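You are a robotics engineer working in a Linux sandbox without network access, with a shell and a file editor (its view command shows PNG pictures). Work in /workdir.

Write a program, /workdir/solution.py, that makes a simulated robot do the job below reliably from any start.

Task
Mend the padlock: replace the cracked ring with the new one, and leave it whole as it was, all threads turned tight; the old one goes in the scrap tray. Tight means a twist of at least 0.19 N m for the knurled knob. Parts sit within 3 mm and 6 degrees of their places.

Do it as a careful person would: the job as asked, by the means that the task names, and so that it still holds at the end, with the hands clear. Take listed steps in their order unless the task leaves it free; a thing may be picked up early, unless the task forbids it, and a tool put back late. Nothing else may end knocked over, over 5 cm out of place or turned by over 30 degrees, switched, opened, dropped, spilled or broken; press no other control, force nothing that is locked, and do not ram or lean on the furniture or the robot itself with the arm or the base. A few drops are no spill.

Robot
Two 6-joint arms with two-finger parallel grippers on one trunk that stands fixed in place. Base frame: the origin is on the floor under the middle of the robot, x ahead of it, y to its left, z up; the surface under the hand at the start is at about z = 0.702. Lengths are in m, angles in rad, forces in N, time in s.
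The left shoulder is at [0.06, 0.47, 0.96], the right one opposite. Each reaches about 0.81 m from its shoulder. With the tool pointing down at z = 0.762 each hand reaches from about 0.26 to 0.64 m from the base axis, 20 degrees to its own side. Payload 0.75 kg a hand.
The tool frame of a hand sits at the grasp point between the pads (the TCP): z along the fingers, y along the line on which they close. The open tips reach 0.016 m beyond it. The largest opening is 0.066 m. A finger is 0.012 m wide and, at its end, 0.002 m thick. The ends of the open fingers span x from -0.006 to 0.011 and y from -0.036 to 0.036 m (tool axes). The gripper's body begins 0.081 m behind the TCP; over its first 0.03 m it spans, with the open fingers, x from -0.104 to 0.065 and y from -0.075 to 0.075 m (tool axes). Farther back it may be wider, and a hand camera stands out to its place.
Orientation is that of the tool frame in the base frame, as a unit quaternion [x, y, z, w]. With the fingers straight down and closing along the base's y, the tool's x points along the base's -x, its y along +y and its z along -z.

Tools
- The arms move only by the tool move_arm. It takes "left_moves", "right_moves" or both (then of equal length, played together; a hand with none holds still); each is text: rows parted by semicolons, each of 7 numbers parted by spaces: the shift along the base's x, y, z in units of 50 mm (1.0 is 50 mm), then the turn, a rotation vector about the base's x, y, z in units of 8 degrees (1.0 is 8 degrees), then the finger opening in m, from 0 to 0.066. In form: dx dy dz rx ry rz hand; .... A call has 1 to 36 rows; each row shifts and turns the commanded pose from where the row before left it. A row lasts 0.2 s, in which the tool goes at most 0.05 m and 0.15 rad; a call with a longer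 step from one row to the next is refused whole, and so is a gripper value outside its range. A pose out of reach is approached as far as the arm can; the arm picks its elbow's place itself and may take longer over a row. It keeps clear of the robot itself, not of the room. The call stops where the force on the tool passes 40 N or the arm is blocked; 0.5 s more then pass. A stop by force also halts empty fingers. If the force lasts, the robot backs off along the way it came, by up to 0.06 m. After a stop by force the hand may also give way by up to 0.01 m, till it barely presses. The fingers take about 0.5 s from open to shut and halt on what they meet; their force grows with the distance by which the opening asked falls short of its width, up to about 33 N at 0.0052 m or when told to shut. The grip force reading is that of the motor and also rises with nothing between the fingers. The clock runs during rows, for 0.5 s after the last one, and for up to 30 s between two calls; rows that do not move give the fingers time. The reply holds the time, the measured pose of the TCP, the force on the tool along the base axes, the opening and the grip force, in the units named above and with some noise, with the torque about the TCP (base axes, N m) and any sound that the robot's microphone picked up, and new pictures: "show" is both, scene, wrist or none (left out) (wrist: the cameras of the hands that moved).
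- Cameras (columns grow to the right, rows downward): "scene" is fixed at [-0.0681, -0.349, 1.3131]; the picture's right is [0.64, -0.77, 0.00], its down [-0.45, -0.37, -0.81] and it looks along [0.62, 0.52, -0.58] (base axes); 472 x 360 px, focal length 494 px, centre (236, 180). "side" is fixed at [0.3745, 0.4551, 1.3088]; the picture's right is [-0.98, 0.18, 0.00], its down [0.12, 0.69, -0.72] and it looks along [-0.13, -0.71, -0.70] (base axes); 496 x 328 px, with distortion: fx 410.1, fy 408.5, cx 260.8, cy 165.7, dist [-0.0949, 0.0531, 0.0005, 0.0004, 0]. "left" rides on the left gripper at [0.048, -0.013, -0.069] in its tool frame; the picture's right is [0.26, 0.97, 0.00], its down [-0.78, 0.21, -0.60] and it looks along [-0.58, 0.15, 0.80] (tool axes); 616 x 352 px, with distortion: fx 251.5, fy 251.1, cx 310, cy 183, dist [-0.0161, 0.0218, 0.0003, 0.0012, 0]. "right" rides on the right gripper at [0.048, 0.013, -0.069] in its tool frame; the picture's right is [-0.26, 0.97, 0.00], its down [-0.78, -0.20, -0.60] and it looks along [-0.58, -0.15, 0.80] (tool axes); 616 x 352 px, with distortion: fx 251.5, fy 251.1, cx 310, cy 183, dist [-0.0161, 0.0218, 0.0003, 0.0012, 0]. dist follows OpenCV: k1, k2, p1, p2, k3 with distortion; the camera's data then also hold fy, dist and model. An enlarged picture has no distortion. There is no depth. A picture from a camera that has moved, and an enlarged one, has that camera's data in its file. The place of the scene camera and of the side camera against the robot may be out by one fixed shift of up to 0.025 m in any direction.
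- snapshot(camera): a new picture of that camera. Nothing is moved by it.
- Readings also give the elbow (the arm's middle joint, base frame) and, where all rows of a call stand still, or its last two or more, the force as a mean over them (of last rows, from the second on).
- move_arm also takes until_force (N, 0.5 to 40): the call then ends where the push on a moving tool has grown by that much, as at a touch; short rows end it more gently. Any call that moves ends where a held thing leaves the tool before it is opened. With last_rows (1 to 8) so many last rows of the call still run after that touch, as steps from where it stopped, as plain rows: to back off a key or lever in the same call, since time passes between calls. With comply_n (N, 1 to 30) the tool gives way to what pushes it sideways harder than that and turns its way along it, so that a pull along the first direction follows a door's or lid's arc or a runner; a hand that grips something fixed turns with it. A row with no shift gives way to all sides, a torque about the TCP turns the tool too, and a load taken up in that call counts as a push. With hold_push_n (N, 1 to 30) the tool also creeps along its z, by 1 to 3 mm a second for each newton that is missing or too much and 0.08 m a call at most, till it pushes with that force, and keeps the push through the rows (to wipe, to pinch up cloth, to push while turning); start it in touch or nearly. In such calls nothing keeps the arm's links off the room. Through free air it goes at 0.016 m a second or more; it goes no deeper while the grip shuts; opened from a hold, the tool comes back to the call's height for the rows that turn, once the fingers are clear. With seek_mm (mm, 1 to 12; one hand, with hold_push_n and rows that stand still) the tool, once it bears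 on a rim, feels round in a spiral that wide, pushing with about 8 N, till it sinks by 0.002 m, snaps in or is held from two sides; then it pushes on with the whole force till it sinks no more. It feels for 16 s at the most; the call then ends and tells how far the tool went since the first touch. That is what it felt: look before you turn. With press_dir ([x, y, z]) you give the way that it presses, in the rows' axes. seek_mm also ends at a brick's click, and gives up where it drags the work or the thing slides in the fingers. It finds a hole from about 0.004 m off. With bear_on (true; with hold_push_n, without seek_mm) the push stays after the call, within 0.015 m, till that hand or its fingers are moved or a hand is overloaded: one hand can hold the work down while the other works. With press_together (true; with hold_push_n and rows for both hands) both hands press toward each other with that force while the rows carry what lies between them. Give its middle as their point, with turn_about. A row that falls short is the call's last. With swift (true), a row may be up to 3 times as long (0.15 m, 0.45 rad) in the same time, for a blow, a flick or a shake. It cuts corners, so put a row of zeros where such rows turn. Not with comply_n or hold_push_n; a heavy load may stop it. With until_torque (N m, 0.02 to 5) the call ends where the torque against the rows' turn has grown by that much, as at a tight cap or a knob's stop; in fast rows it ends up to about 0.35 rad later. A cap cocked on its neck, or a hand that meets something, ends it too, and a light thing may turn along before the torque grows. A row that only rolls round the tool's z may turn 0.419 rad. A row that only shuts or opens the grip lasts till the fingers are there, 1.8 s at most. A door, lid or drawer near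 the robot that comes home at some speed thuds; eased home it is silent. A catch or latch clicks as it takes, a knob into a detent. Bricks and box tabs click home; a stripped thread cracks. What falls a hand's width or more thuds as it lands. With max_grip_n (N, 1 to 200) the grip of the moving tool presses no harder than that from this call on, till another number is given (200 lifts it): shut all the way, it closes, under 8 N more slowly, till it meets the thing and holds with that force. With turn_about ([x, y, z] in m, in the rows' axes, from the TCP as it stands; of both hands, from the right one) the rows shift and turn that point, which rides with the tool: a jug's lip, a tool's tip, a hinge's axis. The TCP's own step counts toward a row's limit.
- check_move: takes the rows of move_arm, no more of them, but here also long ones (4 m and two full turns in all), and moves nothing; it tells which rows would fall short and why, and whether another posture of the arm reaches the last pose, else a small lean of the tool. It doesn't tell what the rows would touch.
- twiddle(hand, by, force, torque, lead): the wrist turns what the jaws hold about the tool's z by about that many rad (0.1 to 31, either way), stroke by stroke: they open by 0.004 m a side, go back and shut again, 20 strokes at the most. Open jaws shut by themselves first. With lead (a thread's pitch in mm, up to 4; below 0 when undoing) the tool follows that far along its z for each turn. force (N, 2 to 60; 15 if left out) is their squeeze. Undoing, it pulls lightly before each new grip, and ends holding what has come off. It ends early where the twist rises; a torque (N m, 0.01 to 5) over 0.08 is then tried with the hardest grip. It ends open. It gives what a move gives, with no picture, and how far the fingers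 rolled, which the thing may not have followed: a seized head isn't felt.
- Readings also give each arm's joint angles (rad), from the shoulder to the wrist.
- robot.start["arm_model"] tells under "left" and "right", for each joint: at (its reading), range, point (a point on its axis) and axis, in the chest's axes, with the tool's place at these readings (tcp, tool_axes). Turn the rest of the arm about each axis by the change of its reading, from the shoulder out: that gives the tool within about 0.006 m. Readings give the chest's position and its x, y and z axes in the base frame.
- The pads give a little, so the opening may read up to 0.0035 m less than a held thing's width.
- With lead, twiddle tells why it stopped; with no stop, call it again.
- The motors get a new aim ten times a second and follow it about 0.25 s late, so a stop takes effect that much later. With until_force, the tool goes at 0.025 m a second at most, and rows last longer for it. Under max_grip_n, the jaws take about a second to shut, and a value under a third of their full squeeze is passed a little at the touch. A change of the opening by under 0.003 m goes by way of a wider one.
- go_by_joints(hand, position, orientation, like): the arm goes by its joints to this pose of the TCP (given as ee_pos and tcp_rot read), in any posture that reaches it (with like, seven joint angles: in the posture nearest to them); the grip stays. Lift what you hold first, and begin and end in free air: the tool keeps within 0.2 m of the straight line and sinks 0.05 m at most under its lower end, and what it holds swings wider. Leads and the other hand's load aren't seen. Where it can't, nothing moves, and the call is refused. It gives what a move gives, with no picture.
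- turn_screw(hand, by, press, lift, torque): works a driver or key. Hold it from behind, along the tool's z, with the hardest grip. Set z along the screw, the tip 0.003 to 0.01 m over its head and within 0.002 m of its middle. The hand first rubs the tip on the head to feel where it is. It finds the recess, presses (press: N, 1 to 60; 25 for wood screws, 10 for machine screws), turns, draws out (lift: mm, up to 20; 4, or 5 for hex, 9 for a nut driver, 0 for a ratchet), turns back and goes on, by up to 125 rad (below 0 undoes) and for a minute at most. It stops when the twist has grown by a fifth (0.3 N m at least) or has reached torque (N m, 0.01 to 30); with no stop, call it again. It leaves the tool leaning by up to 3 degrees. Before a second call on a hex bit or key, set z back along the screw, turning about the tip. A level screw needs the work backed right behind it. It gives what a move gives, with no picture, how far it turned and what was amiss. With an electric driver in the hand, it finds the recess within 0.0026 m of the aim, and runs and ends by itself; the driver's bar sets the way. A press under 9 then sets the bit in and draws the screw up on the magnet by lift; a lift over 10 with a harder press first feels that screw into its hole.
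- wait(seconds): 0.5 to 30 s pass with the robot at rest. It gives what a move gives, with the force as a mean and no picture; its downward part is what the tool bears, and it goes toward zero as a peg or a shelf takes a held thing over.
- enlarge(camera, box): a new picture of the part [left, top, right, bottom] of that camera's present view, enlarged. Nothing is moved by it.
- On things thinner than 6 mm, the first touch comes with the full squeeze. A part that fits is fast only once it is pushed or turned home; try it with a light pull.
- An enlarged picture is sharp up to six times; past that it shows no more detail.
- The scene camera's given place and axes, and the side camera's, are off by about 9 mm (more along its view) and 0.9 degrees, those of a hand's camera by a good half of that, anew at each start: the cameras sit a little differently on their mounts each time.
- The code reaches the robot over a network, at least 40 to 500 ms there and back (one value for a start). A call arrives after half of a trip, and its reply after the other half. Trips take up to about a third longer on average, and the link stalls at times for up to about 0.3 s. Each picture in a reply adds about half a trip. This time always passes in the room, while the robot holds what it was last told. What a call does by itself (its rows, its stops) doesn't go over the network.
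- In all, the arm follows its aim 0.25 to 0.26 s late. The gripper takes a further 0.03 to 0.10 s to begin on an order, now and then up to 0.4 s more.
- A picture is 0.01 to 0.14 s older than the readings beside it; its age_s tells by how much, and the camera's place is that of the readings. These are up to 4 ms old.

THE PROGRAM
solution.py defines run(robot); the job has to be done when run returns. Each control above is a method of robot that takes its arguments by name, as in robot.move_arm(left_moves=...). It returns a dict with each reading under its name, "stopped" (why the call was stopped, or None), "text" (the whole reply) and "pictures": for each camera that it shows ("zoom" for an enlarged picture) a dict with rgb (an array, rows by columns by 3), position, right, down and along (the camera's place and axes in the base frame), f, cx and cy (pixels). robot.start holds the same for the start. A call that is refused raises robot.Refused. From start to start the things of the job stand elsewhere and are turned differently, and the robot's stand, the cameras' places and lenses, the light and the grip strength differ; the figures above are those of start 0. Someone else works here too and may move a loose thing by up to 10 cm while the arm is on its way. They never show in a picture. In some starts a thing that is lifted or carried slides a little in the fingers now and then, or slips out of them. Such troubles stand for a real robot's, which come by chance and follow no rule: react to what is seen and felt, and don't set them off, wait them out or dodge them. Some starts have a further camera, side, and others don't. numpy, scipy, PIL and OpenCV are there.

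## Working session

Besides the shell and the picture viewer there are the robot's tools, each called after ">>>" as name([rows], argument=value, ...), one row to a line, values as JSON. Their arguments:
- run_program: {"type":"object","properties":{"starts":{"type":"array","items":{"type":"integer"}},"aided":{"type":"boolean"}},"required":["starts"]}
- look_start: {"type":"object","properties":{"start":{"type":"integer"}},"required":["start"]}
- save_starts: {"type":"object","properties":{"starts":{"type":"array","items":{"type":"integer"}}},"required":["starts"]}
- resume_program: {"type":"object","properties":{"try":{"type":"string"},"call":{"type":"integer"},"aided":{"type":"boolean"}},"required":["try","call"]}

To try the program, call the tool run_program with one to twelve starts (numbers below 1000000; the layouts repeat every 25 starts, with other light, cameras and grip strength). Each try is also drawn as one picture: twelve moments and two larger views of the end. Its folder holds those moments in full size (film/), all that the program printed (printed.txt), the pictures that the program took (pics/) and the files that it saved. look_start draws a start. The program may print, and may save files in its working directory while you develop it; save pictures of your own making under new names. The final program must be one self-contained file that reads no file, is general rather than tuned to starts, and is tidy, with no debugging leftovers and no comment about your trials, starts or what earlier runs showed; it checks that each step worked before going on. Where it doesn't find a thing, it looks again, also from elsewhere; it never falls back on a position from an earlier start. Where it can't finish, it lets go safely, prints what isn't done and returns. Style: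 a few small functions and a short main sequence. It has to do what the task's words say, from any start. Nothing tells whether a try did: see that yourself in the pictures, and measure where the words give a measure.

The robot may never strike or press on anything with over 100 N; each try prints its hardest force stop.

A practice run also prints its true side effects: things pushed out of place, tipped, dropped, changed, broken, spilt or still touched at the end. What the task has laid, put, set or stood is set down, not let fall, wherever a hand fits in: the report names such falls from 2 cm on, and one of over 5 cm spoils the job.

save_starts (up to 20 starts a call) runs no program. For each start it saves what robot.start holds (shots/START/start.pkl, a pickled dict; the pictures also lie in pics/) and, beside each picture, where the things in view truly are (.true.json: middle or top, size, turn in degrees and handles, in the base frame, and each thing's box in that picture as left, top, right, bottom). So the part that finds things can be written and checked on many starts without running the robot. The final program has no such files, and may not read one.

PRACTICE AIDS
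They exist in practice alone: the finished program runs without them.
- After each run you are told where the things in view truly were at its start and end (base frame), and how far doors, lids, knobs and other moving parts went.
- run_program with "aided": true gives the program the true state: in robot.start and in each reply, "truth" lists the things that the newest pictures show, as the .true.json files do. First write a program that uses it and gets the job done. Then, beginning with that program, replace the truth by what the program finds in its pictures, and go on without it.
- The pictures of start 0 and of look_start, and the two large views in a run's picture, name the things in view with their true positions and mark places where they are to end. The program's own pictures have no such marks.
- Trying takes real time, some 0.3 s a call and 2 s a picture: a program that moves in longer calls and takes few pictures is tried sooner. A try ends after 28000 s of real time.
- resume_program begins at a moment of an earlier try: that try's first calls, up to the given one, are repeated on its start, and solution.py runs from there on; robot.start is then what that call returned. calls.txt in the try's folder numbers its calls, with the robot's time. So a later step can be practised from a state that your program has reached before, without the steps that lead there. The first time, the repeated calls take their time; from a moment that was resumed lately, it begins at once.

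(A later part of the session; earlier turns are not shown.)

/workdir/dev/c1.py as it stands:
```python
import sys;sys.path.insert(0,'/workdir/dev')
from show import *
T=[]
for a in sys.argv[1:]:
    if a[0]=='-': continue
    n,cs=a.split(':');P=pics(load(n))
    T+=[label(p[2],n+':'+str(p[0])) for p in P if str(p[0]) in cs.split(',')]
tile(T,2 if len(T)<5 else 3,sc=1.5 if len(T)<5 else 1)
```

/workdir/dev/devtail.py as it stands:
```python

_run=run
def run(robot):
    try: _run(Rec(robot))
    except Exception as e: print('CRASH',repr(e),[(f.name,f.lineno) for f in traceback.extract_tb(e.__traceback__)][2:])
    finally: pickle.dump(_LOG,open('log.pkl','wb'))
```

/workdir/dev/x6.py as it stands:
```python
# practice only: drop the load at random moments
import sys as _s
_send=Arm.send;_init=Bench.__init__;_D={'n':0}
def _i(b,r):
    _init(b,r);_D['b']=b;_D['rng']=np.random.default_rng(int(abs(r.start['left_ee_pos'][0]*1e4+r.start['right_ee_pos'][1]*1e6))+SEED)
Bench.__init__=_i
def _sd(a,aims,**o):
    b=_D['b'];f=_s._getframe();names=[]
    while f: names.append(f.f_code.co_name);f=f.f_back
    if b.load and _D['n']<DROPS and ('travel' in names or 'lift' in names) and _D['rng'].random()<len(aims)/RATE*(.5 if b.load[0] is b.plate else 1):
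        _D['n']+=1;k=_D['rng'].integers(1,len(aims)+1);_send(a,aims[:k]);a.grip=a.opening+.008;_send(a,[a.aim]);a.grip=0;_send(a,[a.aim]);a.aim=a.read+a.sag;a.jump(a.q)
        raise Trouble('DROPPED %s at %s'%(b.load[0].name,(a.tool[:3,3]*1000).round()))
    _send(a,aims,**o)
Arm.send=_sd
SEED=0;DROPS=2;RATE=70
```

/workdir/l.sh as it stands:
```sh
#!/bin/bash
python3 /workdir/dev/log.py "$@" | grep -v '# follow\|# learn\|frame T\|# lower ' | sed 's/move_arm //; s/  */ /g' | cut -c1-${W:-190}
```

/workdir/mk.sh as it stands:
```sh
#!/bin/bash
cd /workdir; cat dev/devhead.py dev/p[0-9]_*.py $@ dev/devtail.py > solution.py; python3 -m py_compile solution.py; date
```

```bash
cd /workdir && export OMP_NUM_THREADS=1 OPENBLAS_NUM_THREADS=1; cat dev/mock.py | head -60; timeout 500 python3 dev/mock.py 1 10 23 2>&1 | tail -20
```

```text
# kinematic mock: tests the planners on all layouts
exec(open('/workdir/dev/off.py').read())
import time
class M:
    Refused=RuntimeError
    def __init__(s,st): s.start=pickle.load(open(f'/workdir/shots/{st}/start.pkl','rb'))
def send(a,aims,**o):
    B.rows+=len(aims)+4
    for q in aims:
        T=a.tool_at(q-a.sag);pts=hand_points(round(max(a.grip,a.opening),3))
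        c=distance(carry(T,pts),B.bodies(min(B.things[:4],key=lambda t:norm(t.pose[:3,3]-T[:3,3])-(t.held is not None)))+GROUND).min()
        if c<-.001: B.warn.add('hit %.0f %s'%(c*1000,sys._getframe(2).f_code.co_name))
        if (q!=np.clip(q,*a.limits)).any(): B.warn.add('limit')
    a.stopped=None
    if 'until_torque' in o: B.knob.pose=raised(B.knob.pose,-RISE)
    a.aim=aims[-1];a.read=a.aim-a.sag;a.opening=a.grip;a.twist=1;a.pull=6*(norm(B.knob.pose[:2,3])<.005 and .079<B.knob.pose[2,3]<.088 and a.grip==0)
    if a.grip==0: a.opening=min(B.things,key=lambda t:norm(t.pose[:3,3]-a.tool[:3,3])-(t.held is not None)).shape.size[1]
def jump(a,q): a.aim=q+a.sag;a.read=a.aim-a.sag
Arm.send=send;Arm.jump=jump;FRICTION=FRICTION*0
def inspect(b,t,doubt=None):
    doubt=1
    b.bodies();b.rows+=2
    if t.held is None and doubt is None and t is not b.tray and not (t is b.new and norm(t.pose[:3,3]-b.ring0)<.001): t.pose=b.rest(t,t.pose)
    t.read=True;t.lost=False
Bench.inspect=inspect;Bench.look=lambda b:None;scene=lambda *a,**k:None
def setup(st,rng=None):
    global B
    tr=shot_truth(st);B=b=Bench(M(st));b.rows=0;b.warn=set();c=np.array(tr['mending board']['centre']);c[2]=.712
    for a in b.arms:a.rough_board=pose(c);a.views=[0]
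    b.arms.sort(key=lambda a:norm(a.shoulder));b.employ(b.arms[0])
    for t,n in((b.new,'new ring'),(b.tray,'scrap tray')):
        p=tr[n]['centre']-c;d=np.where(abs(p[:2])-[.085,.17]==(abs(p[:2])-[.085,.17]).max(),np.sign(p[:2]),0)
        t.pose=pose(p,np.cross([0,0,1],[*d,0])*tr[n]['tilt']*DEG)@spun((tr[n]['yaw']+90*(t is b.new))*DEG);t.lost=False
    b.ring0=b.new.pose[:3,3].copy()
    return b
def go(st,b):
    NOTES.clear();t=time.time();out='';arms=''
    try:
        for step, thing in ((set_aside, b.knob), (set_aside, b.plate), (scrap, b.old),(fit_on, b.new), (fit_on, b.plate), (screw_on, b.knob)):
            if not persist(b,step,thing): raise Trouble(thing.name)
            arms+=b.arm.name[0]
        persist(b,withdraw)
    except Trouble as e: out='FAIL %s'%e
    s=' '.join('%s(%d,%d)%s'%(n[0],k['T'][0,3]*1000,k['T'][1,3]*1000,'/%d'%(180.5-lean(k['tool'])/DEG) if lean(k['tool'])<3.1 else '') for n,k in NOTES if n in('pick','set down'))
    print(st,arms,'%.1fs sim %ds'%(time.time()-t,b.rows*.2),s,out,b.warn or '')
if __name__=='__main__':
  for st in [int(a) for a in sys.argv[1:]] or range(25): go(st,setup(st))
1 lllrll 7.8s sim 378s s(0,80) p(19,0)/10 s(20,130)/10 p(0,0)/10 s(-106,63)/10 p(-65,-62)/5 p(20,129)/10 p(0,79)  
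10 llllll 5.2s sim 365s s(0,80) p(19,0) s(40,120) p(0,0) s(-92,149) p(-64,-35) p(40,119) p(0,79)  
23 llllll 5.5s sim 372s s(20,80) p(19,0)/10 s(40,130)/10 p(0,0)/10 s(-60,133)/10 p(98,50)/12 p(40,129)/10 p(20,79)  
```

```bash
cd /workdir && ./mk.sh dev/x6.py && tail -8 solution.py | head -3
```

```text
Arm.send=_sd
SEED=0;DROPS=2;RATE=70

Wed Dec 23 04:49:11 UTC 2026
```

>>> run_program(starts=[23,18,2,5,9,11,13,14], aided=true)

```text
start 23: the program ran to its end; ended at 840 s after 504 calls; force stops 0; side effects: none; picture: runs/026_start23/film.png
truly, at the start (base frame, m): letter ring middle [0.425, 0.0, 0.73], turned -90.0 degrees; letter ring middle [0.425, 0.0, 0.742], turned -90.0 degrees; letter ring middle [0.425, 0.0, 0.754], turned -90.0 degrees; new ring middle [0.523, 0.05, 0.713], turned -119.0 degrees; end plate middle [0.444, 0.0, 0.777], turned -90.0 degrees; knurled knob middle [0.425, 0.0, 0.792], turned -90.0 degrees; cracked ring middle [0.425, 0.0, 0.766], turned -90.0 degrees; scrap top [0.365, 0.133, 0.716], turned -2.0 degrees; scrap tray middle [0.365, 0.133, 0.723], turned -2.0 degrees; padlock frame middle [0.444, 0.0, 0.751], turned -90.0 degrees; mending board middle [0.425, 0.0, 0.711], turned -90.0 degrees; steel tray middle [0.61, 0.475, 0.716], turned -88.0 degrees; striped rag middle [0.82, 0.12, 0.956], its own corners [[0.787, 0.302, 0.942], [0.748, -0.006, 0.942], [0.916, 0.007, 0.942], [0.934, 0.194, 0.942]], 60% lying open; cable lock middle [0.864, 0.274, 0.951], turned -98.0 degrees
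truly, at the end (base frame, m): letter ring middle [0.424, 0.001, 0.73], turned -90.0 degrees; letter ring middle [0.424, 0.001, 0.742], turned -90.0 degrees; letter ring middle [0.424, 0.001, 0.754], turned -90.0 degrees; new ring middle [0.425, 0.001, 0.766], turned -88.0 degrees; end plate middle [0.444, 0.001, 0.777], turned -90.0 degrees; knurled knob middle [0.369, -0.009, 0.723], turned 29.0 degrees; cracked ring middle [0.366, 0.137, 0.722], turned -75.0 degrees; scrap top [0.365, 0.133, 0.716], turned -2.0 degrees; scrap tray middle [0.365, 0.133, 0.723], turned -2.0 degrees; steel tray middle [0.61, 0.475, 0.716], turned -88.0 degrees
Trouble: the end plate is not where it should be
Trouble: stopped in row 2 (right hand): the held thing left the tool; the commanded pose is now the measured one
Trouble: DROPPED knob at [-24.  -1. 111.]
Trouble: DROPPED knob at [-70. -51.  56.]
Trouble: the knob is not where it should be
Trouble: the knob is not where it should be
Trouble: the knob does not go over the spindle
Trouble: the knob does not go over the spindle
Trouble: the knob does not go over the spindle
Trouble: the knob does not go over the spindle
Trouble: the knob does not go over the spindle
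Trouble: the knob does not go over the spindle
Not done: screw the knob tight, see that the cracked ring is still in the tray

start 18: the program ran to its end; ended at 886 s after 545 calls; force stops 0; side effects: none; picture: runs/026_start18/film.png
truly, at the start (base frame, m): letter ring middle [0.475, -0.05, 0.73], turned -90.0 degrees; letter ring middle [0.475, -0.05, 0.742], turned -90.0 degrees; letter ring middle [0.475, -0.05, 0.754], turned -90.0 degrees; new ring middle [0.487, 0.074, 0.718], turned 23.0 degrees; end plate middle [0.494, -0.05, 0.777], turned -90.0 degrees; knurled knob middle [0.475, -0.05, 0.792], turned -90.0 degrees; cracked ring middle [0.475, -0.05, 0.766], turned -90.0 degrees; scrap top [0.475, -0.165, 0.716], turned -90.0 degrees; padlock frame middle [0.494, -0.05, 0.751], turned -90.0 degrees; mending board middle [0.475, -0.05, 0.711], turned -90.0 degrees; scrap tray middle [0.475, -0.165, 0.723], turned -90.0 degrees; large screwdriver middle [0.841, -0.185, 0.955], turned 96.0 degrees
truly, at the end (base frame, m): letter ring middle [0.476, -0.049, 0.73], turned -92.0 degrees; letter ring middle [0.476, -0.049, 0.742], turned -92.0 degrees; letter ring middle [0.476, -0.048, 0.754], turned -92.0 degrees; new ring middle [0.476, -0.048, 0.766], turned -92.0 degrees; end plate middle [0.495, -0.049, 0.777], turned -92.0 degrees; knurled knob middle [0.476, -0.048, 0.792], turned 82.0 degrees; cracked ring middle [0.477, -0.162, 0.722], turned -15.0 degrees; scrap top [0.476, -0.164, 0.716], turned -90.0 degrees; spanner middle [0.39, 0.65, 0.706], turned -10.0 degrees; scrap tray middle [0.476, -0.164, 0.723], turned -90.0 degrees
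Trouble: DROPPED knob at [-45.  -7.  86.]
Trouble: something is in the way of the hand
Trouble: DROPPED knob at [-90. -31.  42.]
The padlock is mended.

start 2: the program ran to its end; ended at 676 s after 450 calls; force stops 0; side effects: none; picture: runs/026_start2/film.png
truly, at the start (base frame, m): letter ring middle [0.425, 0.15, 0.73], turned -90.0 degrees; letter ring middle [0.425, 0.15, 0.742], turned -90.0 degrees; letter ring middle [0.425, 0.15, 0.754], turned -90.0 degrees; new ring middle [0.419, 0.221, 0.718], turned -9.0 degrees; end plate middle [0.444, 0.15, 0.777], turned -90.0 degrees; knurled knob middle [0.425, 0.15, 0.792], turned -90.0 degrees; cracked ring middle [0.425, 0.15, 0.766], turned -90.0 degrees; scrap top [0.341, 0.132, 0.716], turned -176.0 degrees; scrap tray middle [0.341, 0.132, 0.723], turned -176.0 degrees; padlock frame middle [0.444, 0.15, 0.751], turned -90.0 degrees; mending board middle [0.425, 0.15, 0.711], turned -90.0 degrees
truly, at the end (base frame, m): letter ring middle [0.422, 0.152, 0.73], turned -92.0 degrees; letter ring middle [0.422, 0.152, 0.742], turned -92.0 degrees; letter ring middle [0.422, 0.152, 0.754], turned -92.0 degrees; new ring middle [0.422, 0.152, 0.766], turned -92.0 degrees; end plate middle [0.441, 0.152, 0.777], turned -92.0 degrees; knurled knob middle [0.422, 0.152, 0.792], turned 158.0 degrees; cracked ring middle [0.338, 0.132, 0.722], turned -93.0 degrees; scrap top [0.338, 0.134, 0.716], turned -176.0 degrees; padlock frame middle [0.441, 0.152, 0.751], turned -91.0 degrees; scrap tray middle [0.338, 0.134, 0.723], turned -176.0 degrees; mending board middle [0.422, 0.152, 0.711], turned -90.0 degrees
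Trouble: DROPPED knob at [ -2.   0. 128.]
Trouble: stopped in row 8 (left hand): the held thing left the tool; the commanded pose is now the measured one
Trouble: the knob is not where it should be
The padlock is mended.

start 5: the program ran to its end; ended at 750 s after 468 calls; force stops 0; side effects: none; picture: runs/026_start5/film.png
truly, at the start (base frame, m): letter ring middle [0.425, 0.15, 0.73], turned -90.0 degrees; letter ring middle [0.425, 0.15, 0.742], turned -90.0 degrees; letter ring middle [0.425, 0.15, 0.754], turned -90.0 degrees; new ring middle [0.385, 0.298, 0.718], turned 3.0 degrees; end plate middle [0.444, 0.15, 0.777], turned -90.0 degrees; knurled knob middle [0.425, 0.15, 0.792], turned -90.0 degrees; cracked ring middle [0.425, 0.15, 0.766], turned -90.0 degrees; scrap top [0.425, 0.035, 0.716], turned -90.0 degrees; scrap tray middle [0.425, 0.035, 0.723], turned -90.0 degrees; padlock frame middle [0.444, 0.15, 0.751], turned -90.0 degrees; mending board middle [0.425, 0.15, 0.711], turned -90.0 degrees; steel tray middle [0.61, 0.625, 0.716], turned -88.0 degrees; striped rag middle [0.82, 0.27, 0.956], its own corners [[0.787, 0.452, 0.942], [0.748, 0.144, 0.942], [0.916, 0.157, 0.942], [0.934, 0.344, 0.942]], 60% lying open
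truly, at the end (base frame, m): letter ring middle [0.424, 0.151, 0.73], turned -91.0 degrees; letter ring middle [0.424, 0.151, 0.742], turned -91.0 degrees; letter ring middle [0.424, 0.151, 0.754], turned -91.0 degrees; new ring middle [0.424, 0.151, 0.766], turned -88.0 degrees; end plate middle [0.443, 0.15, 0.777], turned -92.0 degrees; knurled knob middle [0.424, 0.151, 0.792], turned 86.0 degrees; cracked ring middle [0.425, 0.035, 0.722], turned -87.0 degrees; scrap top [0.425, 0.037, 0.716], turned -90.0 degrees; padlock frame middle [0.443, 0.15, 0.751], turned -91.0 degrees; mending board middle [0.425, 0.15, 0.711], turned -90.0 degrees
Trouble: DROPPED knob at [ -3.  37. 102.]
Trouble: the new ring is not where it should be
Trouble: DROPPED knob at [-108.  101.   30.]
The padlock is mended.

start 9: the program ran to its end; ended at 3636 s after 1371 calls; force stops 0; side effects: none; picture: runs/026_start9/film.png
truly, at the start (base frame, m): letter ring middle [0.475, 0.1, 0.73], turned -90.0 degrees; letter ring middle [0.475, 0.1, 0.742], turned -90.0 degrees; letter ring middle [0.475, 0.1, 0.754], turned -90.0 degrees; new ring middle [0.521, 0.183, 0.718], turned 106.0 degrees; end plate middle [0.494, 0.1, 0.777], turned -90.0 degrees; knurled knob middle [0.475, 0.1, 0.792], turned -90.0 degrees; cracked ring middle [0.475, 0.1, 0.766], turned -90.0 degrees; scrap top [0.475, -0.015, 0.716], turned -90.0 degrees; scrap tray middle [0.475, -0.015, 0.723], turned -90.0 degrees; padlock frame middle [0.494, 0.1, 0.751], turned -90.0 degrees; mending board middle [0.475, 0.1, 0.711], turned -90.0 degrees; steel tray middle [0.66, 0.575, 0.716], turned -88.0 degrees; striped rag middle [0.87, 0.22, 0.956], its own corners [[0.837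, 0.402, 0.942], [0.798, 0.094, 0.942], [0.966, 0.107, 0.942], [0.984, 0.294, 0.942]], 60% lying open
truly, at the end (base frame, m): letter ring middle [0.476, 0.099, 0.73], turned -89.0 degrees; letter ring middle [0.476, 0.099, 0.742], turned -89.0 degrees; letter ring middle [0.476, 0.099, 0.754], turned -89.0 degrees; new ring middle [0.758, 0.199, 0.72], turned 154.0 degrees; end plate middle [0.457, 0.208, 0.716], turned -60.0 degrees; knurled knob middle [0.471, 0.152, 0.723], turned 52.0 degrees; cracked ring middle [0.473, -0.015, 0.722], turned -17.0 degrees; scrap top [0.475, -0.016, 0.716], turned -90.0 degrees
Trouble: DROPPED knob at [-4. 53. 80.]
Trouble: DROPPED cracked ring at [-1. -6. 90.]
Trouble: stopped in row 24 (left hand): the held thing left the tool; the commanded pose is now the measured one
Trouble: the new ring is not to be found
Trouble: the new ring is not to be found
Trouble: the new ring is not to be found
Trouble: the new ring is not to be found
Trouble: the new ring is not to be found
Trouble: the new ring is not to be found
Trouble: the new ring is not to be found
Trouble: the new ring is not to be found
Trouble: the new ring is not to be found
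Not done: fit the new ring, put the end plate back, screw the knob tight, see that the cracked ring is still in the tray

start 11: the program ran to its end; ended at 1158 s after 775 calls; force stops 0; side effects: none; picture: runs/026_start11/film.png
truly, at the start (base frame, m): letter ring middle [0.475, 0.05, 0.73], turned -90.0 degrees; letter ring middle [0.475, 0.05, 0.742], turned -90.0 degrees; letter ring middle [0.475, 0.05, 0.754], turned -90.0 degrees; new ring middle [0.574, 0.009, 0.713], turned 26.0 degrees; end plate middle [0.494, 0.05, 0.777], turned -90.0 degrees; knurled knob middle [0.475, 0.05, 0.792], turned -90.0 degrees; cracked ring middle [0.475, 0.05, 0.766], turned -90.0 degrees; scrap top [0.466, 0.183, 0.716], turned -167.0 degrees; scrap tray middle [0.466, 0.183, 0.723], turned -167.0 degrees; padlock frame middle [0.494, 0.05, 0.751], turned -90.0 degrees; mending board middle [0.475, 0.05, 0.711], turned -90.0 degrees; steel tray middle [0.66, 0.525, 0.716], turned -88.0 degrees
truly, at the end (base frame, m): letter ring middle [0.475, 0.049, 0.73], turned -90.0 degrees; letter ring middle [0.475, 0.049, 0.742], turned -90.0 degrees; letter ring middle [0.475, 0.049, 0.754], turned -90.0 degrees; new ring middle [0.476, 0.049, 0.766], turned -92.0 degrees; end plate middle [0.495, 0.049, 0.777], turned -92.0 degrees; knurled knob middle [0.51, 0.12, 0.723], turned -5.0 degrees; cracked ring middle [0.468, 0.181, 0.722], turned 40.0 degrees; scrap top [0.467, 0.182, 0.716], turned -167.0 degrees; scrap tray middle [0.467, 0.182, 0.723], turned -167.0 degrees
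Trouble: DROPPED knob at [  8.  17. 112.]
Trouble: DROPPED knob at [ 8. 54. 59.]
Trouble: something is in the way of the hand
Not done: screw the knob tight, see that the cracked ring is still in the tray

start 13: the program ran to its end; ended at 758 s after 422 calls; force stops 0; side effects: none; picture: runs/026_start13/film.png
truly, at the start (base frame, m): letter ring middle [0.425, 0.05, 0.73], turned -90.0 degrees; letter ring middle [0.425, 0.05, 0.742], turned -90.0 degrees; letter ring middle [0.425, 0.05, 0.754], turned -90.0 degrees; new ring middle [0.434, 0.215, 0.718], turned 127.0 degrees; end plate middle [0.444, 0.05, 0.777], turned -90.0 degrees; knurled knob middle [0.425, 0.05, 0.792], turned -90.0 degrees; cracked ring middle [0.425, 0.05, 0.766], turned -90.0 degrees; scrap top [0.425, -0.065, 0.716], turned -90.0 degrees; scrap tray middle [0.425, -0.065, 0.723], turned -90.0 degrees; padlock frame middle [0.444, 0.05, 0.751], turned -90.0 degrees; mending board middle [0.425, 0.05, 0.711], turned -90.0 degrees
truly, at the end (base frame, m): letter ring middle [0.424, 0.051, 0.73], turned -91.0 degrees; letter ring middle [0.424, 0.051, 0.742], turned -91.0 degrees; letter ring middle [0.424, 0.051, 0.754], turned -91.0 degrees; new ring middle [0.424, 0.051, 0.766], turned -91.0 degrees; end plate middle [0.443, 0.05, 0.777], turned 89.0 degrees; knurled knob middle [0.424, 0.051, 0.792], turned 135.0 degrees; cracked ring middle [0.423, -0.064, 0.722], turned -16.0 degrees; scrap top [0.425, -0.065, 0.716], turned -90.0 degrees
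Trouble: the fingers did not meet the knob squarely
Trouble: DROPPED end plate at [ 37.  27. 109.]
Trouble: DROPPED new ring at [22. 97. 81.]
The padlock is mended.

start 14: the program ran to its end; ended at 601 s after 395 calls; force stops 0; side effects: none; picture: runs/026_start14/film.png
truly, at the start (base frame, m): letter ring middle [0.425, 0.15, 0.73], turned -90.0 degrees; letter ring middle [0.425, 0.15, 0.742], turned -90.0 degrees; letter ring middle [0.425, 0.15, 0.754], turned -90.0 degrees; new ring middle [0.346, 0.266, 0.718], turned 176.0 degrees; end plate middle [0.444, 0.15, 0.777], turned -90.0 degrees; knurled knob middle [0.425, 0.15, 0.792], turned -90.0 degrees; cracked ring middle [0.425, 0.15, 0.766], turned -90.0 degrees; scrap top [0.443, 0.06, 0.716], turned 13.0 degrees; scrap tray middle [0.443, 0.06, 0.723], turned 13.0 degrees; padlock frame middle [0.444, 0.15, 0.751], turned -90.0 degrees; mending board middle [0.425, 0.15, 0.711], turned -90.0 degrees; striped rag middle [0.82, 0.27, 0.956], its own corners [[0.787, 0.452, 0.942], [0.748, 0.144, 0.942], [0.916, 0.157, 0.942], [0.934, 0.344, 0.942]], 60% lying open; steel tray middle [0.61, 0.625, 0.716], turned -88.0 degrees; short screwdriver middle [0.815, 0.146, 0.951], turned 78.0 degrees; large screwdriver middle [0.791, 0.015, 0.955], turned 96.0 degrees
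truly, at the end (base frame, m): letter ring middle [0.424, 0.152, 0.73], turned -91.0 degrees; letter ring middle [0.424, 0.152, 0.742], turned -91.0 degrees; letter ring middle [0.424, 0.152, 0.754], turned -92.0 degrees; new ring middle [0.424, 0.152, 0.766], turned -92.0 degrees; end plate middle [0.444, 0.151, 0.777], turned -92.0 degrees; knurled knob middle [0.424, 0.152, 0.792], turned 119.0 degrees; cracked ring middle [0.443, 0.061, 0.722], turned -160.0 degrees; scrap top [0.442, 0.061, 0.716], turned 13.0 degrees; padlock frame middle [0.443, 0.151, 0.751], turned -91.0 degrees; mending board middle [0.424, 0.151, 0.711], turned -90.0 degrees
Trouble: DROPPED cracked ring at [ 2. -1. 93.]
The padlock is mended.
```

```bash
cd /workdir && export OMP_NUM_THREADS=1 OPENBLAS_NUM_THREADS=1; T="plate" ./l.sh 026.13 -t | grep -i 'plate\|TROU' | awk '{k=$0; sub(/^[0-9]+/,"",k); if(k!=p) print; p=k}' | cut -c1-170 | sed -n 8,70p
```

```text
137 # STEP step=set_aside thing=end plate
139 T plate [0.444, 0.05, 0.777] -89.0/0
140 # inspect thing=end plate step=[ 0.1 -0.2 0.2][0. 0.2 1.3] share=0.8705 T=[19.1 -0.2 65.2] yaw 1.3 tilt 0.2
148 T plate [0.443, 0.05, 0.827] -89.0/0
148 # inspect thing=end plate step=[0.7 0.2 0.2][0.3 1.1 0.2] share=0.7306 T=[ 19.5 0.6 115.6] yaw 1.6 tilt 1.3
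152 # TROUBLE why=DROPPED end plate at [ 37. 27. 109.]
152 # STEP step=set_aside thing=end plate
158 T plate [0.483, 0.136, 0.716] 27.0/180
164 # inspect thing=end plate share=0.2328 T=[18.9 35.1 58.2] yaw -92.5 tilt 67.3
166 T plate [0.483, 0.136, 0.716] 27.0/180
179 # inspect thing=end plate share=0.8811 T=[58.2 86.6 4. ] yaw -62.6 tilt 0.0
181 T plate [0.483, 0.136, 0.716] 27.0/180
216 # TROUBLE why=DROPPED new ring at [22. 97. 81.]
222 T plate [0.483, 0.136, 0.716] 27.0/180
264 # STEP step=fit_on thing=end plate
266 T plate [0.483, 0.136, 0.716] 27.0/180
267 # inspect thing=end plate step=[-0.1 -0.3 0.3][-0. -0.1 -0.4] share=0.8517 T=[58.1 86.2 4.3] yaw -63.0 tilt 0.1
272 T plate [0.484, 0.135, 0.755] 27.0/180
272 # inspect thing=end plate step=[ 1. -1.2 0.2][-1.1 -0.8 -0.1] share=0.8099 T=[59.3 84.7 42.3] yaw -63.0 tilt 1.5
274 T plate [0.445, 0.049, 0.813] 91.0/179
274 # inspect thing=end plate step=[-1.1 -0.3 1.9][-0.2 1.7 0.5] share=0.8717 T=[ 19.8 -0.4 102.2] yaw 0.6 tilt 1.6
288 T plate [0.444, 0.05, 0.777] 90.0/180
289 # inspect thing=end plate step=[ 1. -0.2 1.8][ 0. -0.2 0.1] share=0.8825 T=[19.9 -0.4 64.5] yaw 0.6 tilt 0.2
289 # STEP step=fit_on thing=end plate
291 T plate [0.444, 0.05, 0.777] 90.0/180
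311 T plate [0.444, 0.049, 0.777] 91.0/180
320 T plate [0.444, 0.05, 0.777] 89.0/180
347 T plate [0.443, 0.05, 0.777] 89.0/180
369 T plate [0.443, 0.051, 0.777] 90.0/180
413 T plate [0.443, 0.05, 0.777] 89.0/180
```

```bash
cd /workdir && export OMP_NUM_THREADS=1 OPENBLAS_NUM_THREADS=1; python3 dev/c1.py 026.13:140,148,267,272 -n
```

```text
(no output)
```

View /workdir/v/a.png

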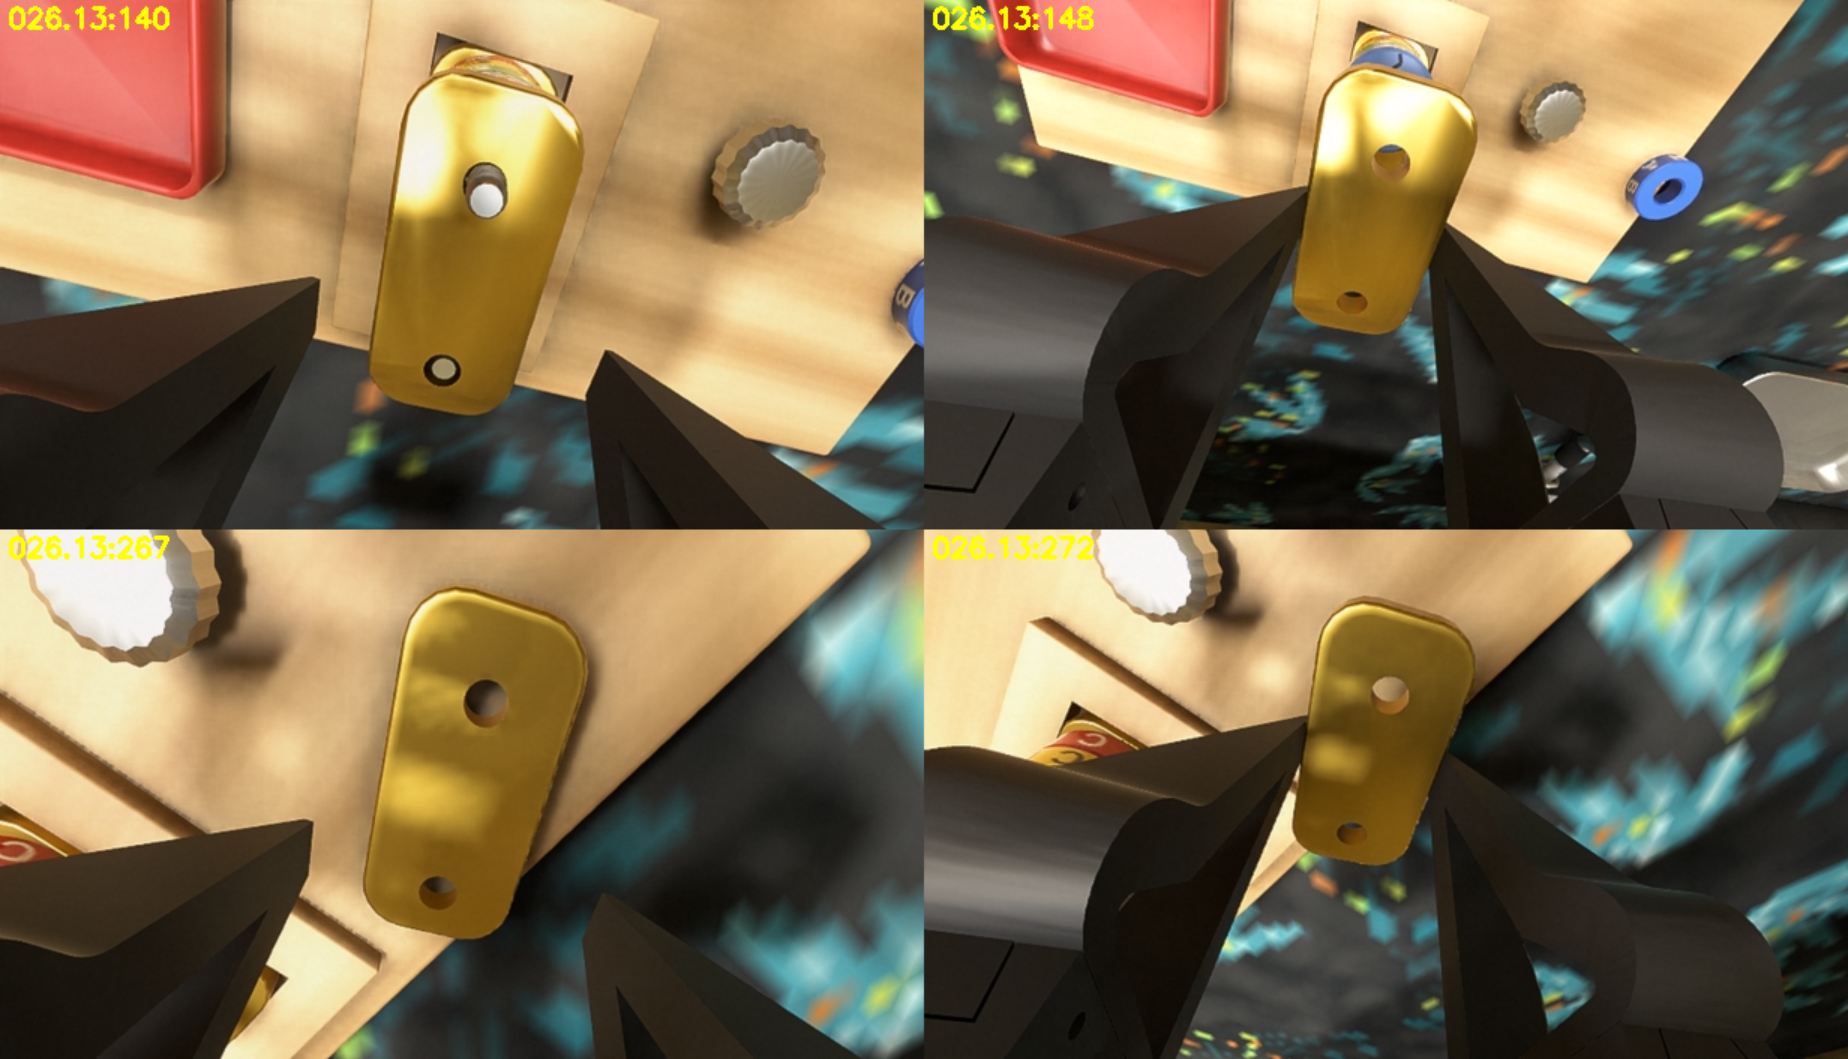

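```bash
cd /workdir && export OMP_NUM_THREADS=1 OPENBLAS_NUM_THREADS=1; T="knob" ./l.sh 026.23 -t | grep -v 'settle' | awk '{k=$0; sub(/^[0-9]+/,"",k); if(k!=p) print; p=k}' | cut -c1-150 | awk '/step=screw_on/{f=1} f' | head -120
```

```text
268 # STEP step=screw_on thing=knob
270 T knob [0.365, -0.011, 0.723] -62.0/0
271 # inspect thing=knob step=[0. 0.2 0.1][ 0. -0. 0.2] share=0.5082 T=[-60. -10.6 11.4] yaw 175.5 tilt 0.1
271 # pick T=[-60. -10.6 11.4] yaw 175.5 tilt 0.1 tool=[-59.2 -10.4 20.4] yaw -166.5 tilt 179.9
274 # closed miss=[-1.2 0.3 0.3][-0. 0.3 -0.1] opening=0.0254
275 # lifted pull=1.9
276 T knob [0.364, -0.013, 0.758] -62.0/1
276 # inspect thing=knob step=[ 0.3 -0.1 0.2][-0.1 0.6 0.3] share=0.4809 T=[-60.8 -12.9 46.5] yaw 175.7 tilt 1.0
276 # held step=[ 0.9 -0.2 -0.6][ -1.3 0.2 -162.3]
280 # TROUBLE why=DROPPED knob at [-24. -1. 111.]
280 # STEP step=screw_on thing=knob
286 T knob [0.316, 0.002, 0.716] 85.0/90
290 # inspect thing=knob share=0.1895 T=[-4.8 -3.5 77.7] yaw -90.2 tilt 65.7
292 T knob [0.316, 0.002, 0.716] 85.0/90
296 # match thing=steel score=0.4016 T=[-100. 2.9 4. ] yaw 0.0 tilt 0.0
298 T knob [0.316, 0.002, 0.716] 85.0/90
303 # inspect thing=knob share=0.6218 T=[-109.7 2.3 3.5] yaw 85.0 tilt 90.0
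306 T knob [0.316, 0.002, 0.716] 85.0/90
306 # inspect thing=knob step=[-0.2 0.6 -0.1][ 0. 0.2 -0.9] share=0.5594 T=[-109.9 2.9 3.4] yaw 88.4 tilt 90.2
306 # pick T=[-109.9 2.9 3.4] yaw 88.4 tilt 90.2 tool=[-108.9 2.4 13.7] yaw -5.5 tilt 169.6
309 # closed miss=[ 1. -0.2 0.3][ 0. 0.2 -0.1] opening=0.0257
310 # lifted pull=2.5
311 T knob [0.314, 0.002, 0.751] 86.0/90
311 # inspect thing=knob step=[0.2 0. 0.8][0. 0.8 0.4] share=0.6192 T=[-111. 2.6 40.2] yaw 120.2 tilt 91.4
311 # held step=[ 1. -0.1 0.1][-116.8 0.4 136.8]
315 # TROUBLE why=DROPPED knob at [-70. -51. 56.]
315 # STEP step=screw_on thing=knob
321 T knob [0.327, -0.075, 0.718] 6.0/153
325 # inspect thing=knob share=0.4304 T=[-95.9 -74.1 1.6] yaw 177.6 tilt 23.9
327 T knob [0.327, -0.075, 0.718] 6.0/153
327 # inspect thing=knob step=[-0. -0.5 0. ][-0. -0. -7.7] share=0.5603 T=[-95.9 -74.5 1.6] yaw 169.9 tilt 24.0
327 # pick T=[-95.9 -74.5 1.6] yaw 169.9 tilt 24.0 tool=[-98.8 -74.5 10.2] yaw 176.4 tilt 156.0
331 # closed miss=[ 1.2 0.7 -0.7][ 0.6 -0.4 -0.1] opening=0.0257
332 # lifted pull=2.8
333 T knob [0.327, -0.074, 0.757] 8.0/153
333 # inspect thing=knob step=[-4.4 0.9 4.3][-0.4 -4.2 -0. ] share=0.1956 T=[-99.6 -73.4 44.7] yaw 169.7 tilt 28.3
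333 # TROUBLE why=the knob is not where it should be
333 # STEP step=screw_on thing=knob
337 # set down T=[-60. -10. 11.1] yaw 173.7 tilt 0.7 tool=[-60. -10. 21.2] yaw 180.0 tilt 180.0
342 # lowered miss=[0.5 0.6 2.8][ 0. -0. -0.]
345 T knob [0.364, -0.01, 0.723] 13.0/180
345 # inspect thing=knob step=[-2.4 1.7 -0.2][ 0. 0. -1.1] share=0.3779 T=[-63. -8.9 10.8] yaw 172.6 tilt 0.0
345 # STEP step=screw_on thing=knob
347 T knob [0.364, -0.01, 0.723] 13.0/180
347 # inspect thing=knob step=[-0.1 -0.2 -0.4][ 0. 0. -0.5] share=0.385 T=[-63. -9.1 10.4] yaw 172.1 tilt 0.1
347 # pick T=[-63. -9.1 10.4] yaw 172.1 tilt 0.1 tool=[-62.2 -9.1 19.4] yaw 178.1 tilt 179.9
350 # closed miss=[-0.3 -0.2 -0.6][-0.1 0.1 0.2] opening=0.0254
351 # lifted pull=2.3
352 T knob [0.365, -0.009, 0.761] 13.0/180
352 # inspect thing=knob step=[-1.1 0.9 2.7][ 0.2 1.9 -0. ] share=0.2372 T=[-63.4 -7.6 51.4] yaw 172.2 tilt 1.9
352 # TROUBLE why=the knob is not where it should be
352 # STEP step=screw_on thing=knob
356 # set down T=[-60. -10. 11.] yaw 174.2 tilt 0.1 tool=[-58.9 -10. 20.6] yaw 180.0 tilt 180.0
361 # lowered miss=[-0. 0.4 -0.5][ 0.2 0.3 -0. ]
364 T knob [0.367, -0.011, 0.723] 15.0/180
364 # inspect thing=knob step=[-0.1 0.7 -0.3][ 0. 0. -1.] share=0.3873 T=[-60.1 -9.8 10.7] yaw 173.3 tilt 0.0
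364 # STEP step=screw_on thing=knob
366 T knob [0.367, -0.011, 0.723] 15.0/180
366 # inspect thing=knob step=[ 0.1 -0.2 -0.3][ 0. 0. -0.5] share=0.4476 T=[-60. -10. 10.4] yaw 172.7 tilt 0.0
366 # pick T=[-60. -10. 10.4] yaw 172.7 tilt 0.0 tool=[-59.2 -10. 19.4] yaw -175.3 tilt 180.0
369 # closed miss=[-1. -0.6 -0.6][-0.1 0.3 0.2] opening=0.0257
370 # lifted pull=2.2
371 T knob [0.366, -0.011, 0.757] 16.0/180
371 # inspect thing=knob step=[-0.7 0.9 2.5][-0.4 2.1 0. ] share=0.3005 T=[-61.6 -10.1 47.2] yaw 172.8 tilt 2.3
371 # held step=[ 1.7 0.9 -1.9][ -3.5 0.8 -168.2]
373 T knob [0.421, 0.0, 0.815] -148.0/179
373 # inspect thing=knob step=[ 0.2 -0.1 0.2][ 1. -1.7 -0. ] share=0.3486 T=[ -0.9 -0.4 105.4] yaw -159.4 tilt 1.9
373 # held step=[ 1.8 1.1 -2.1][0.3 1.9 0. ]
378 # lowered miss=[-0.4 -1.2 -3.8][-0.4 0.6 -0.1]
381 # lowered miss=[-1.5 -0.5 -3.7][-0.7 1. 0.1]
384 # lowered miss=[-1.7 -0.4 -3.8][-1. 1. -0.1]
387 # lowered miss=[-2.3 -0.3 -3.5][-1.7 0.8 -0. ]
389 T knob [0.427, 0.001, 0.802] -148.0/177
390 # TROUBLE why=the knob does not go over the spindle
390 # STEP step=screw_on thing=knob
391 # pull step=[ 0.2 -0.4 2.8][ 0.1 -0.1 -0. ] pull=2.6
392 # pull step=[-0.5 -0.7 2.3][-0. 0. -0.] pull=1
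393 # pull step=[-1.2 -1.7 6.5][-0.4 0.4 -0. ] pull=2
398 T knob [0.424, -0.002, 0.817] -147.0/177
398 # inspect thing=knob step=[-0.4 0.1 -0.5][ 0.5 -0.1 0. ] share=0.3002 T=[ 1. -2.4 106.1] yaw -159.5 tilt 0.7
398 # held step=[ 1.5 0.9 -1.7][ 0.5 0.3 -0. ]
404 # lowered miss=[-0.8 -1.5 -2.7][-0.5 -0.1 -0.1]
406 # lowered miss=[-1.7 -1.1 -2.7][-0.6 -0.2 -0.1]
408 # lowered miss=[-2.4 -0.2 -2.7][-1.1 -1. 0. ]
410 # lowered miss=[-2.6 -0.5 -2.7][-1.2 -1.2 0.1]
412 T knob [0.427, 0.0, 0.802] -148.0/175
413 # TROUBLE why=the knob does not go over the spindle
413 # STEP step=screw_on thing=knob
414 # pull step=[-0.1 -0.6 1.6][-0.1 -0.1 0. ] pull=1.3
415 # pull step=[-0.1 0.3 5.7][ 0.2 -0.2 0. ] pull=1.9
420 T knob [0.423, 0.0, 0.816] -147.0/176
420 # inspect thing=knob step=[ 0.1 -0.1 0.1][0.2 0.2 0.1] share=0.3192 T=[ 0.7 -0.8 105.4] yaw -159.3 tilt 0.5
420 # held step=[ 1.5 1. -1.8][ 0.3 -0.1 -0.1]
423 # lowered miss=[-1. -1.6 -3.2][-0.6 0.4 -0.2]
425 # lowered miss=[-1.1 -1.5 -3.2][-0.3 0.3 -0.4]
427 # lowered miss=[-1.8 -0.1 -3.2][-0.2 0. -0.2]
429 # lowered miss=[-1.3 -0.1 -3.1][-0.5 -0.1 -0. ]
431 T knob [0.429, 0.0, 0.802] -148.0/177
432 # TROUBLE why=the knob does not go over the spindle
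432 # STEP step=screw_on thing=knob
433 # pull step=[0.8 0.3 5.1][ 0.4 -0.4 -0. ] pull=2
438 T knob [0.423, 0.0, 0.815] -147.0/176
438 # inspect thing=knob step=[-0.2 0.2 -0.3][ 0.7 -0.2 -0.1] share=0.324 T=[ 0.1 -0.7 104.6] yaw -159.3 tilt 0.5
438 # held step=[ 1.5 0.7 -1.5][0.6 0.4 0.1]
442 # lowered miss=[-1.1 -1.3 -3.3][ 0.2 0.7 -0.1]
444 # lowered miss=[-1.1 -1.5 -3.1][0.1 0.5 0. ]
446 # lowered miss=[-1.7 -0.8 -3.4][0.2 0.4 0.1]
448 # lowered miss=[-2.4 -0.2 -3.3][ 0.1 -0.2 0. ]
450 T knob [0.427, 0.001, 0.802] -147.0/176
451 # TROUBLE why=the knob does not go over the spindle
451 # STEP step=screw_on thing=knob
452 # pull step=[-0.1 -1. 0.8][ 0.2 -0.3 0. ] pull=1.5
453 # pull step=[ 0.2 0.4 12.4][ 0.6 -0.5 0. ] pull=1.2
458 T knob [0.423, -0.002, 0.814] -147.0/176
458 # inspect thing=knob step=[-0.4 -0.2 -0.5][0.2 0.6 0. ] share=0.3218 T=[ -0. -3.1 103.2] yaw -159.3 tilt 0.8
458 # held step=[ 1. 0.8 -1. ][ 0.4 -0.5 -0. ]
461 # lowered miss=[-0.7 -0.8 -2.6][0.1 0.3 0.1]
463 # lowered miss=[-1.7 -1.6 -2.6][-0. 0.4 0.2]
465 # lowered miss=[-1.9 -0.6 -2.1][ 0.2 -0.3 -0.1]
467 # lowered miss=[-1.7 -0.7 -2.5][ 0.1 -0.6 -0. ]
```

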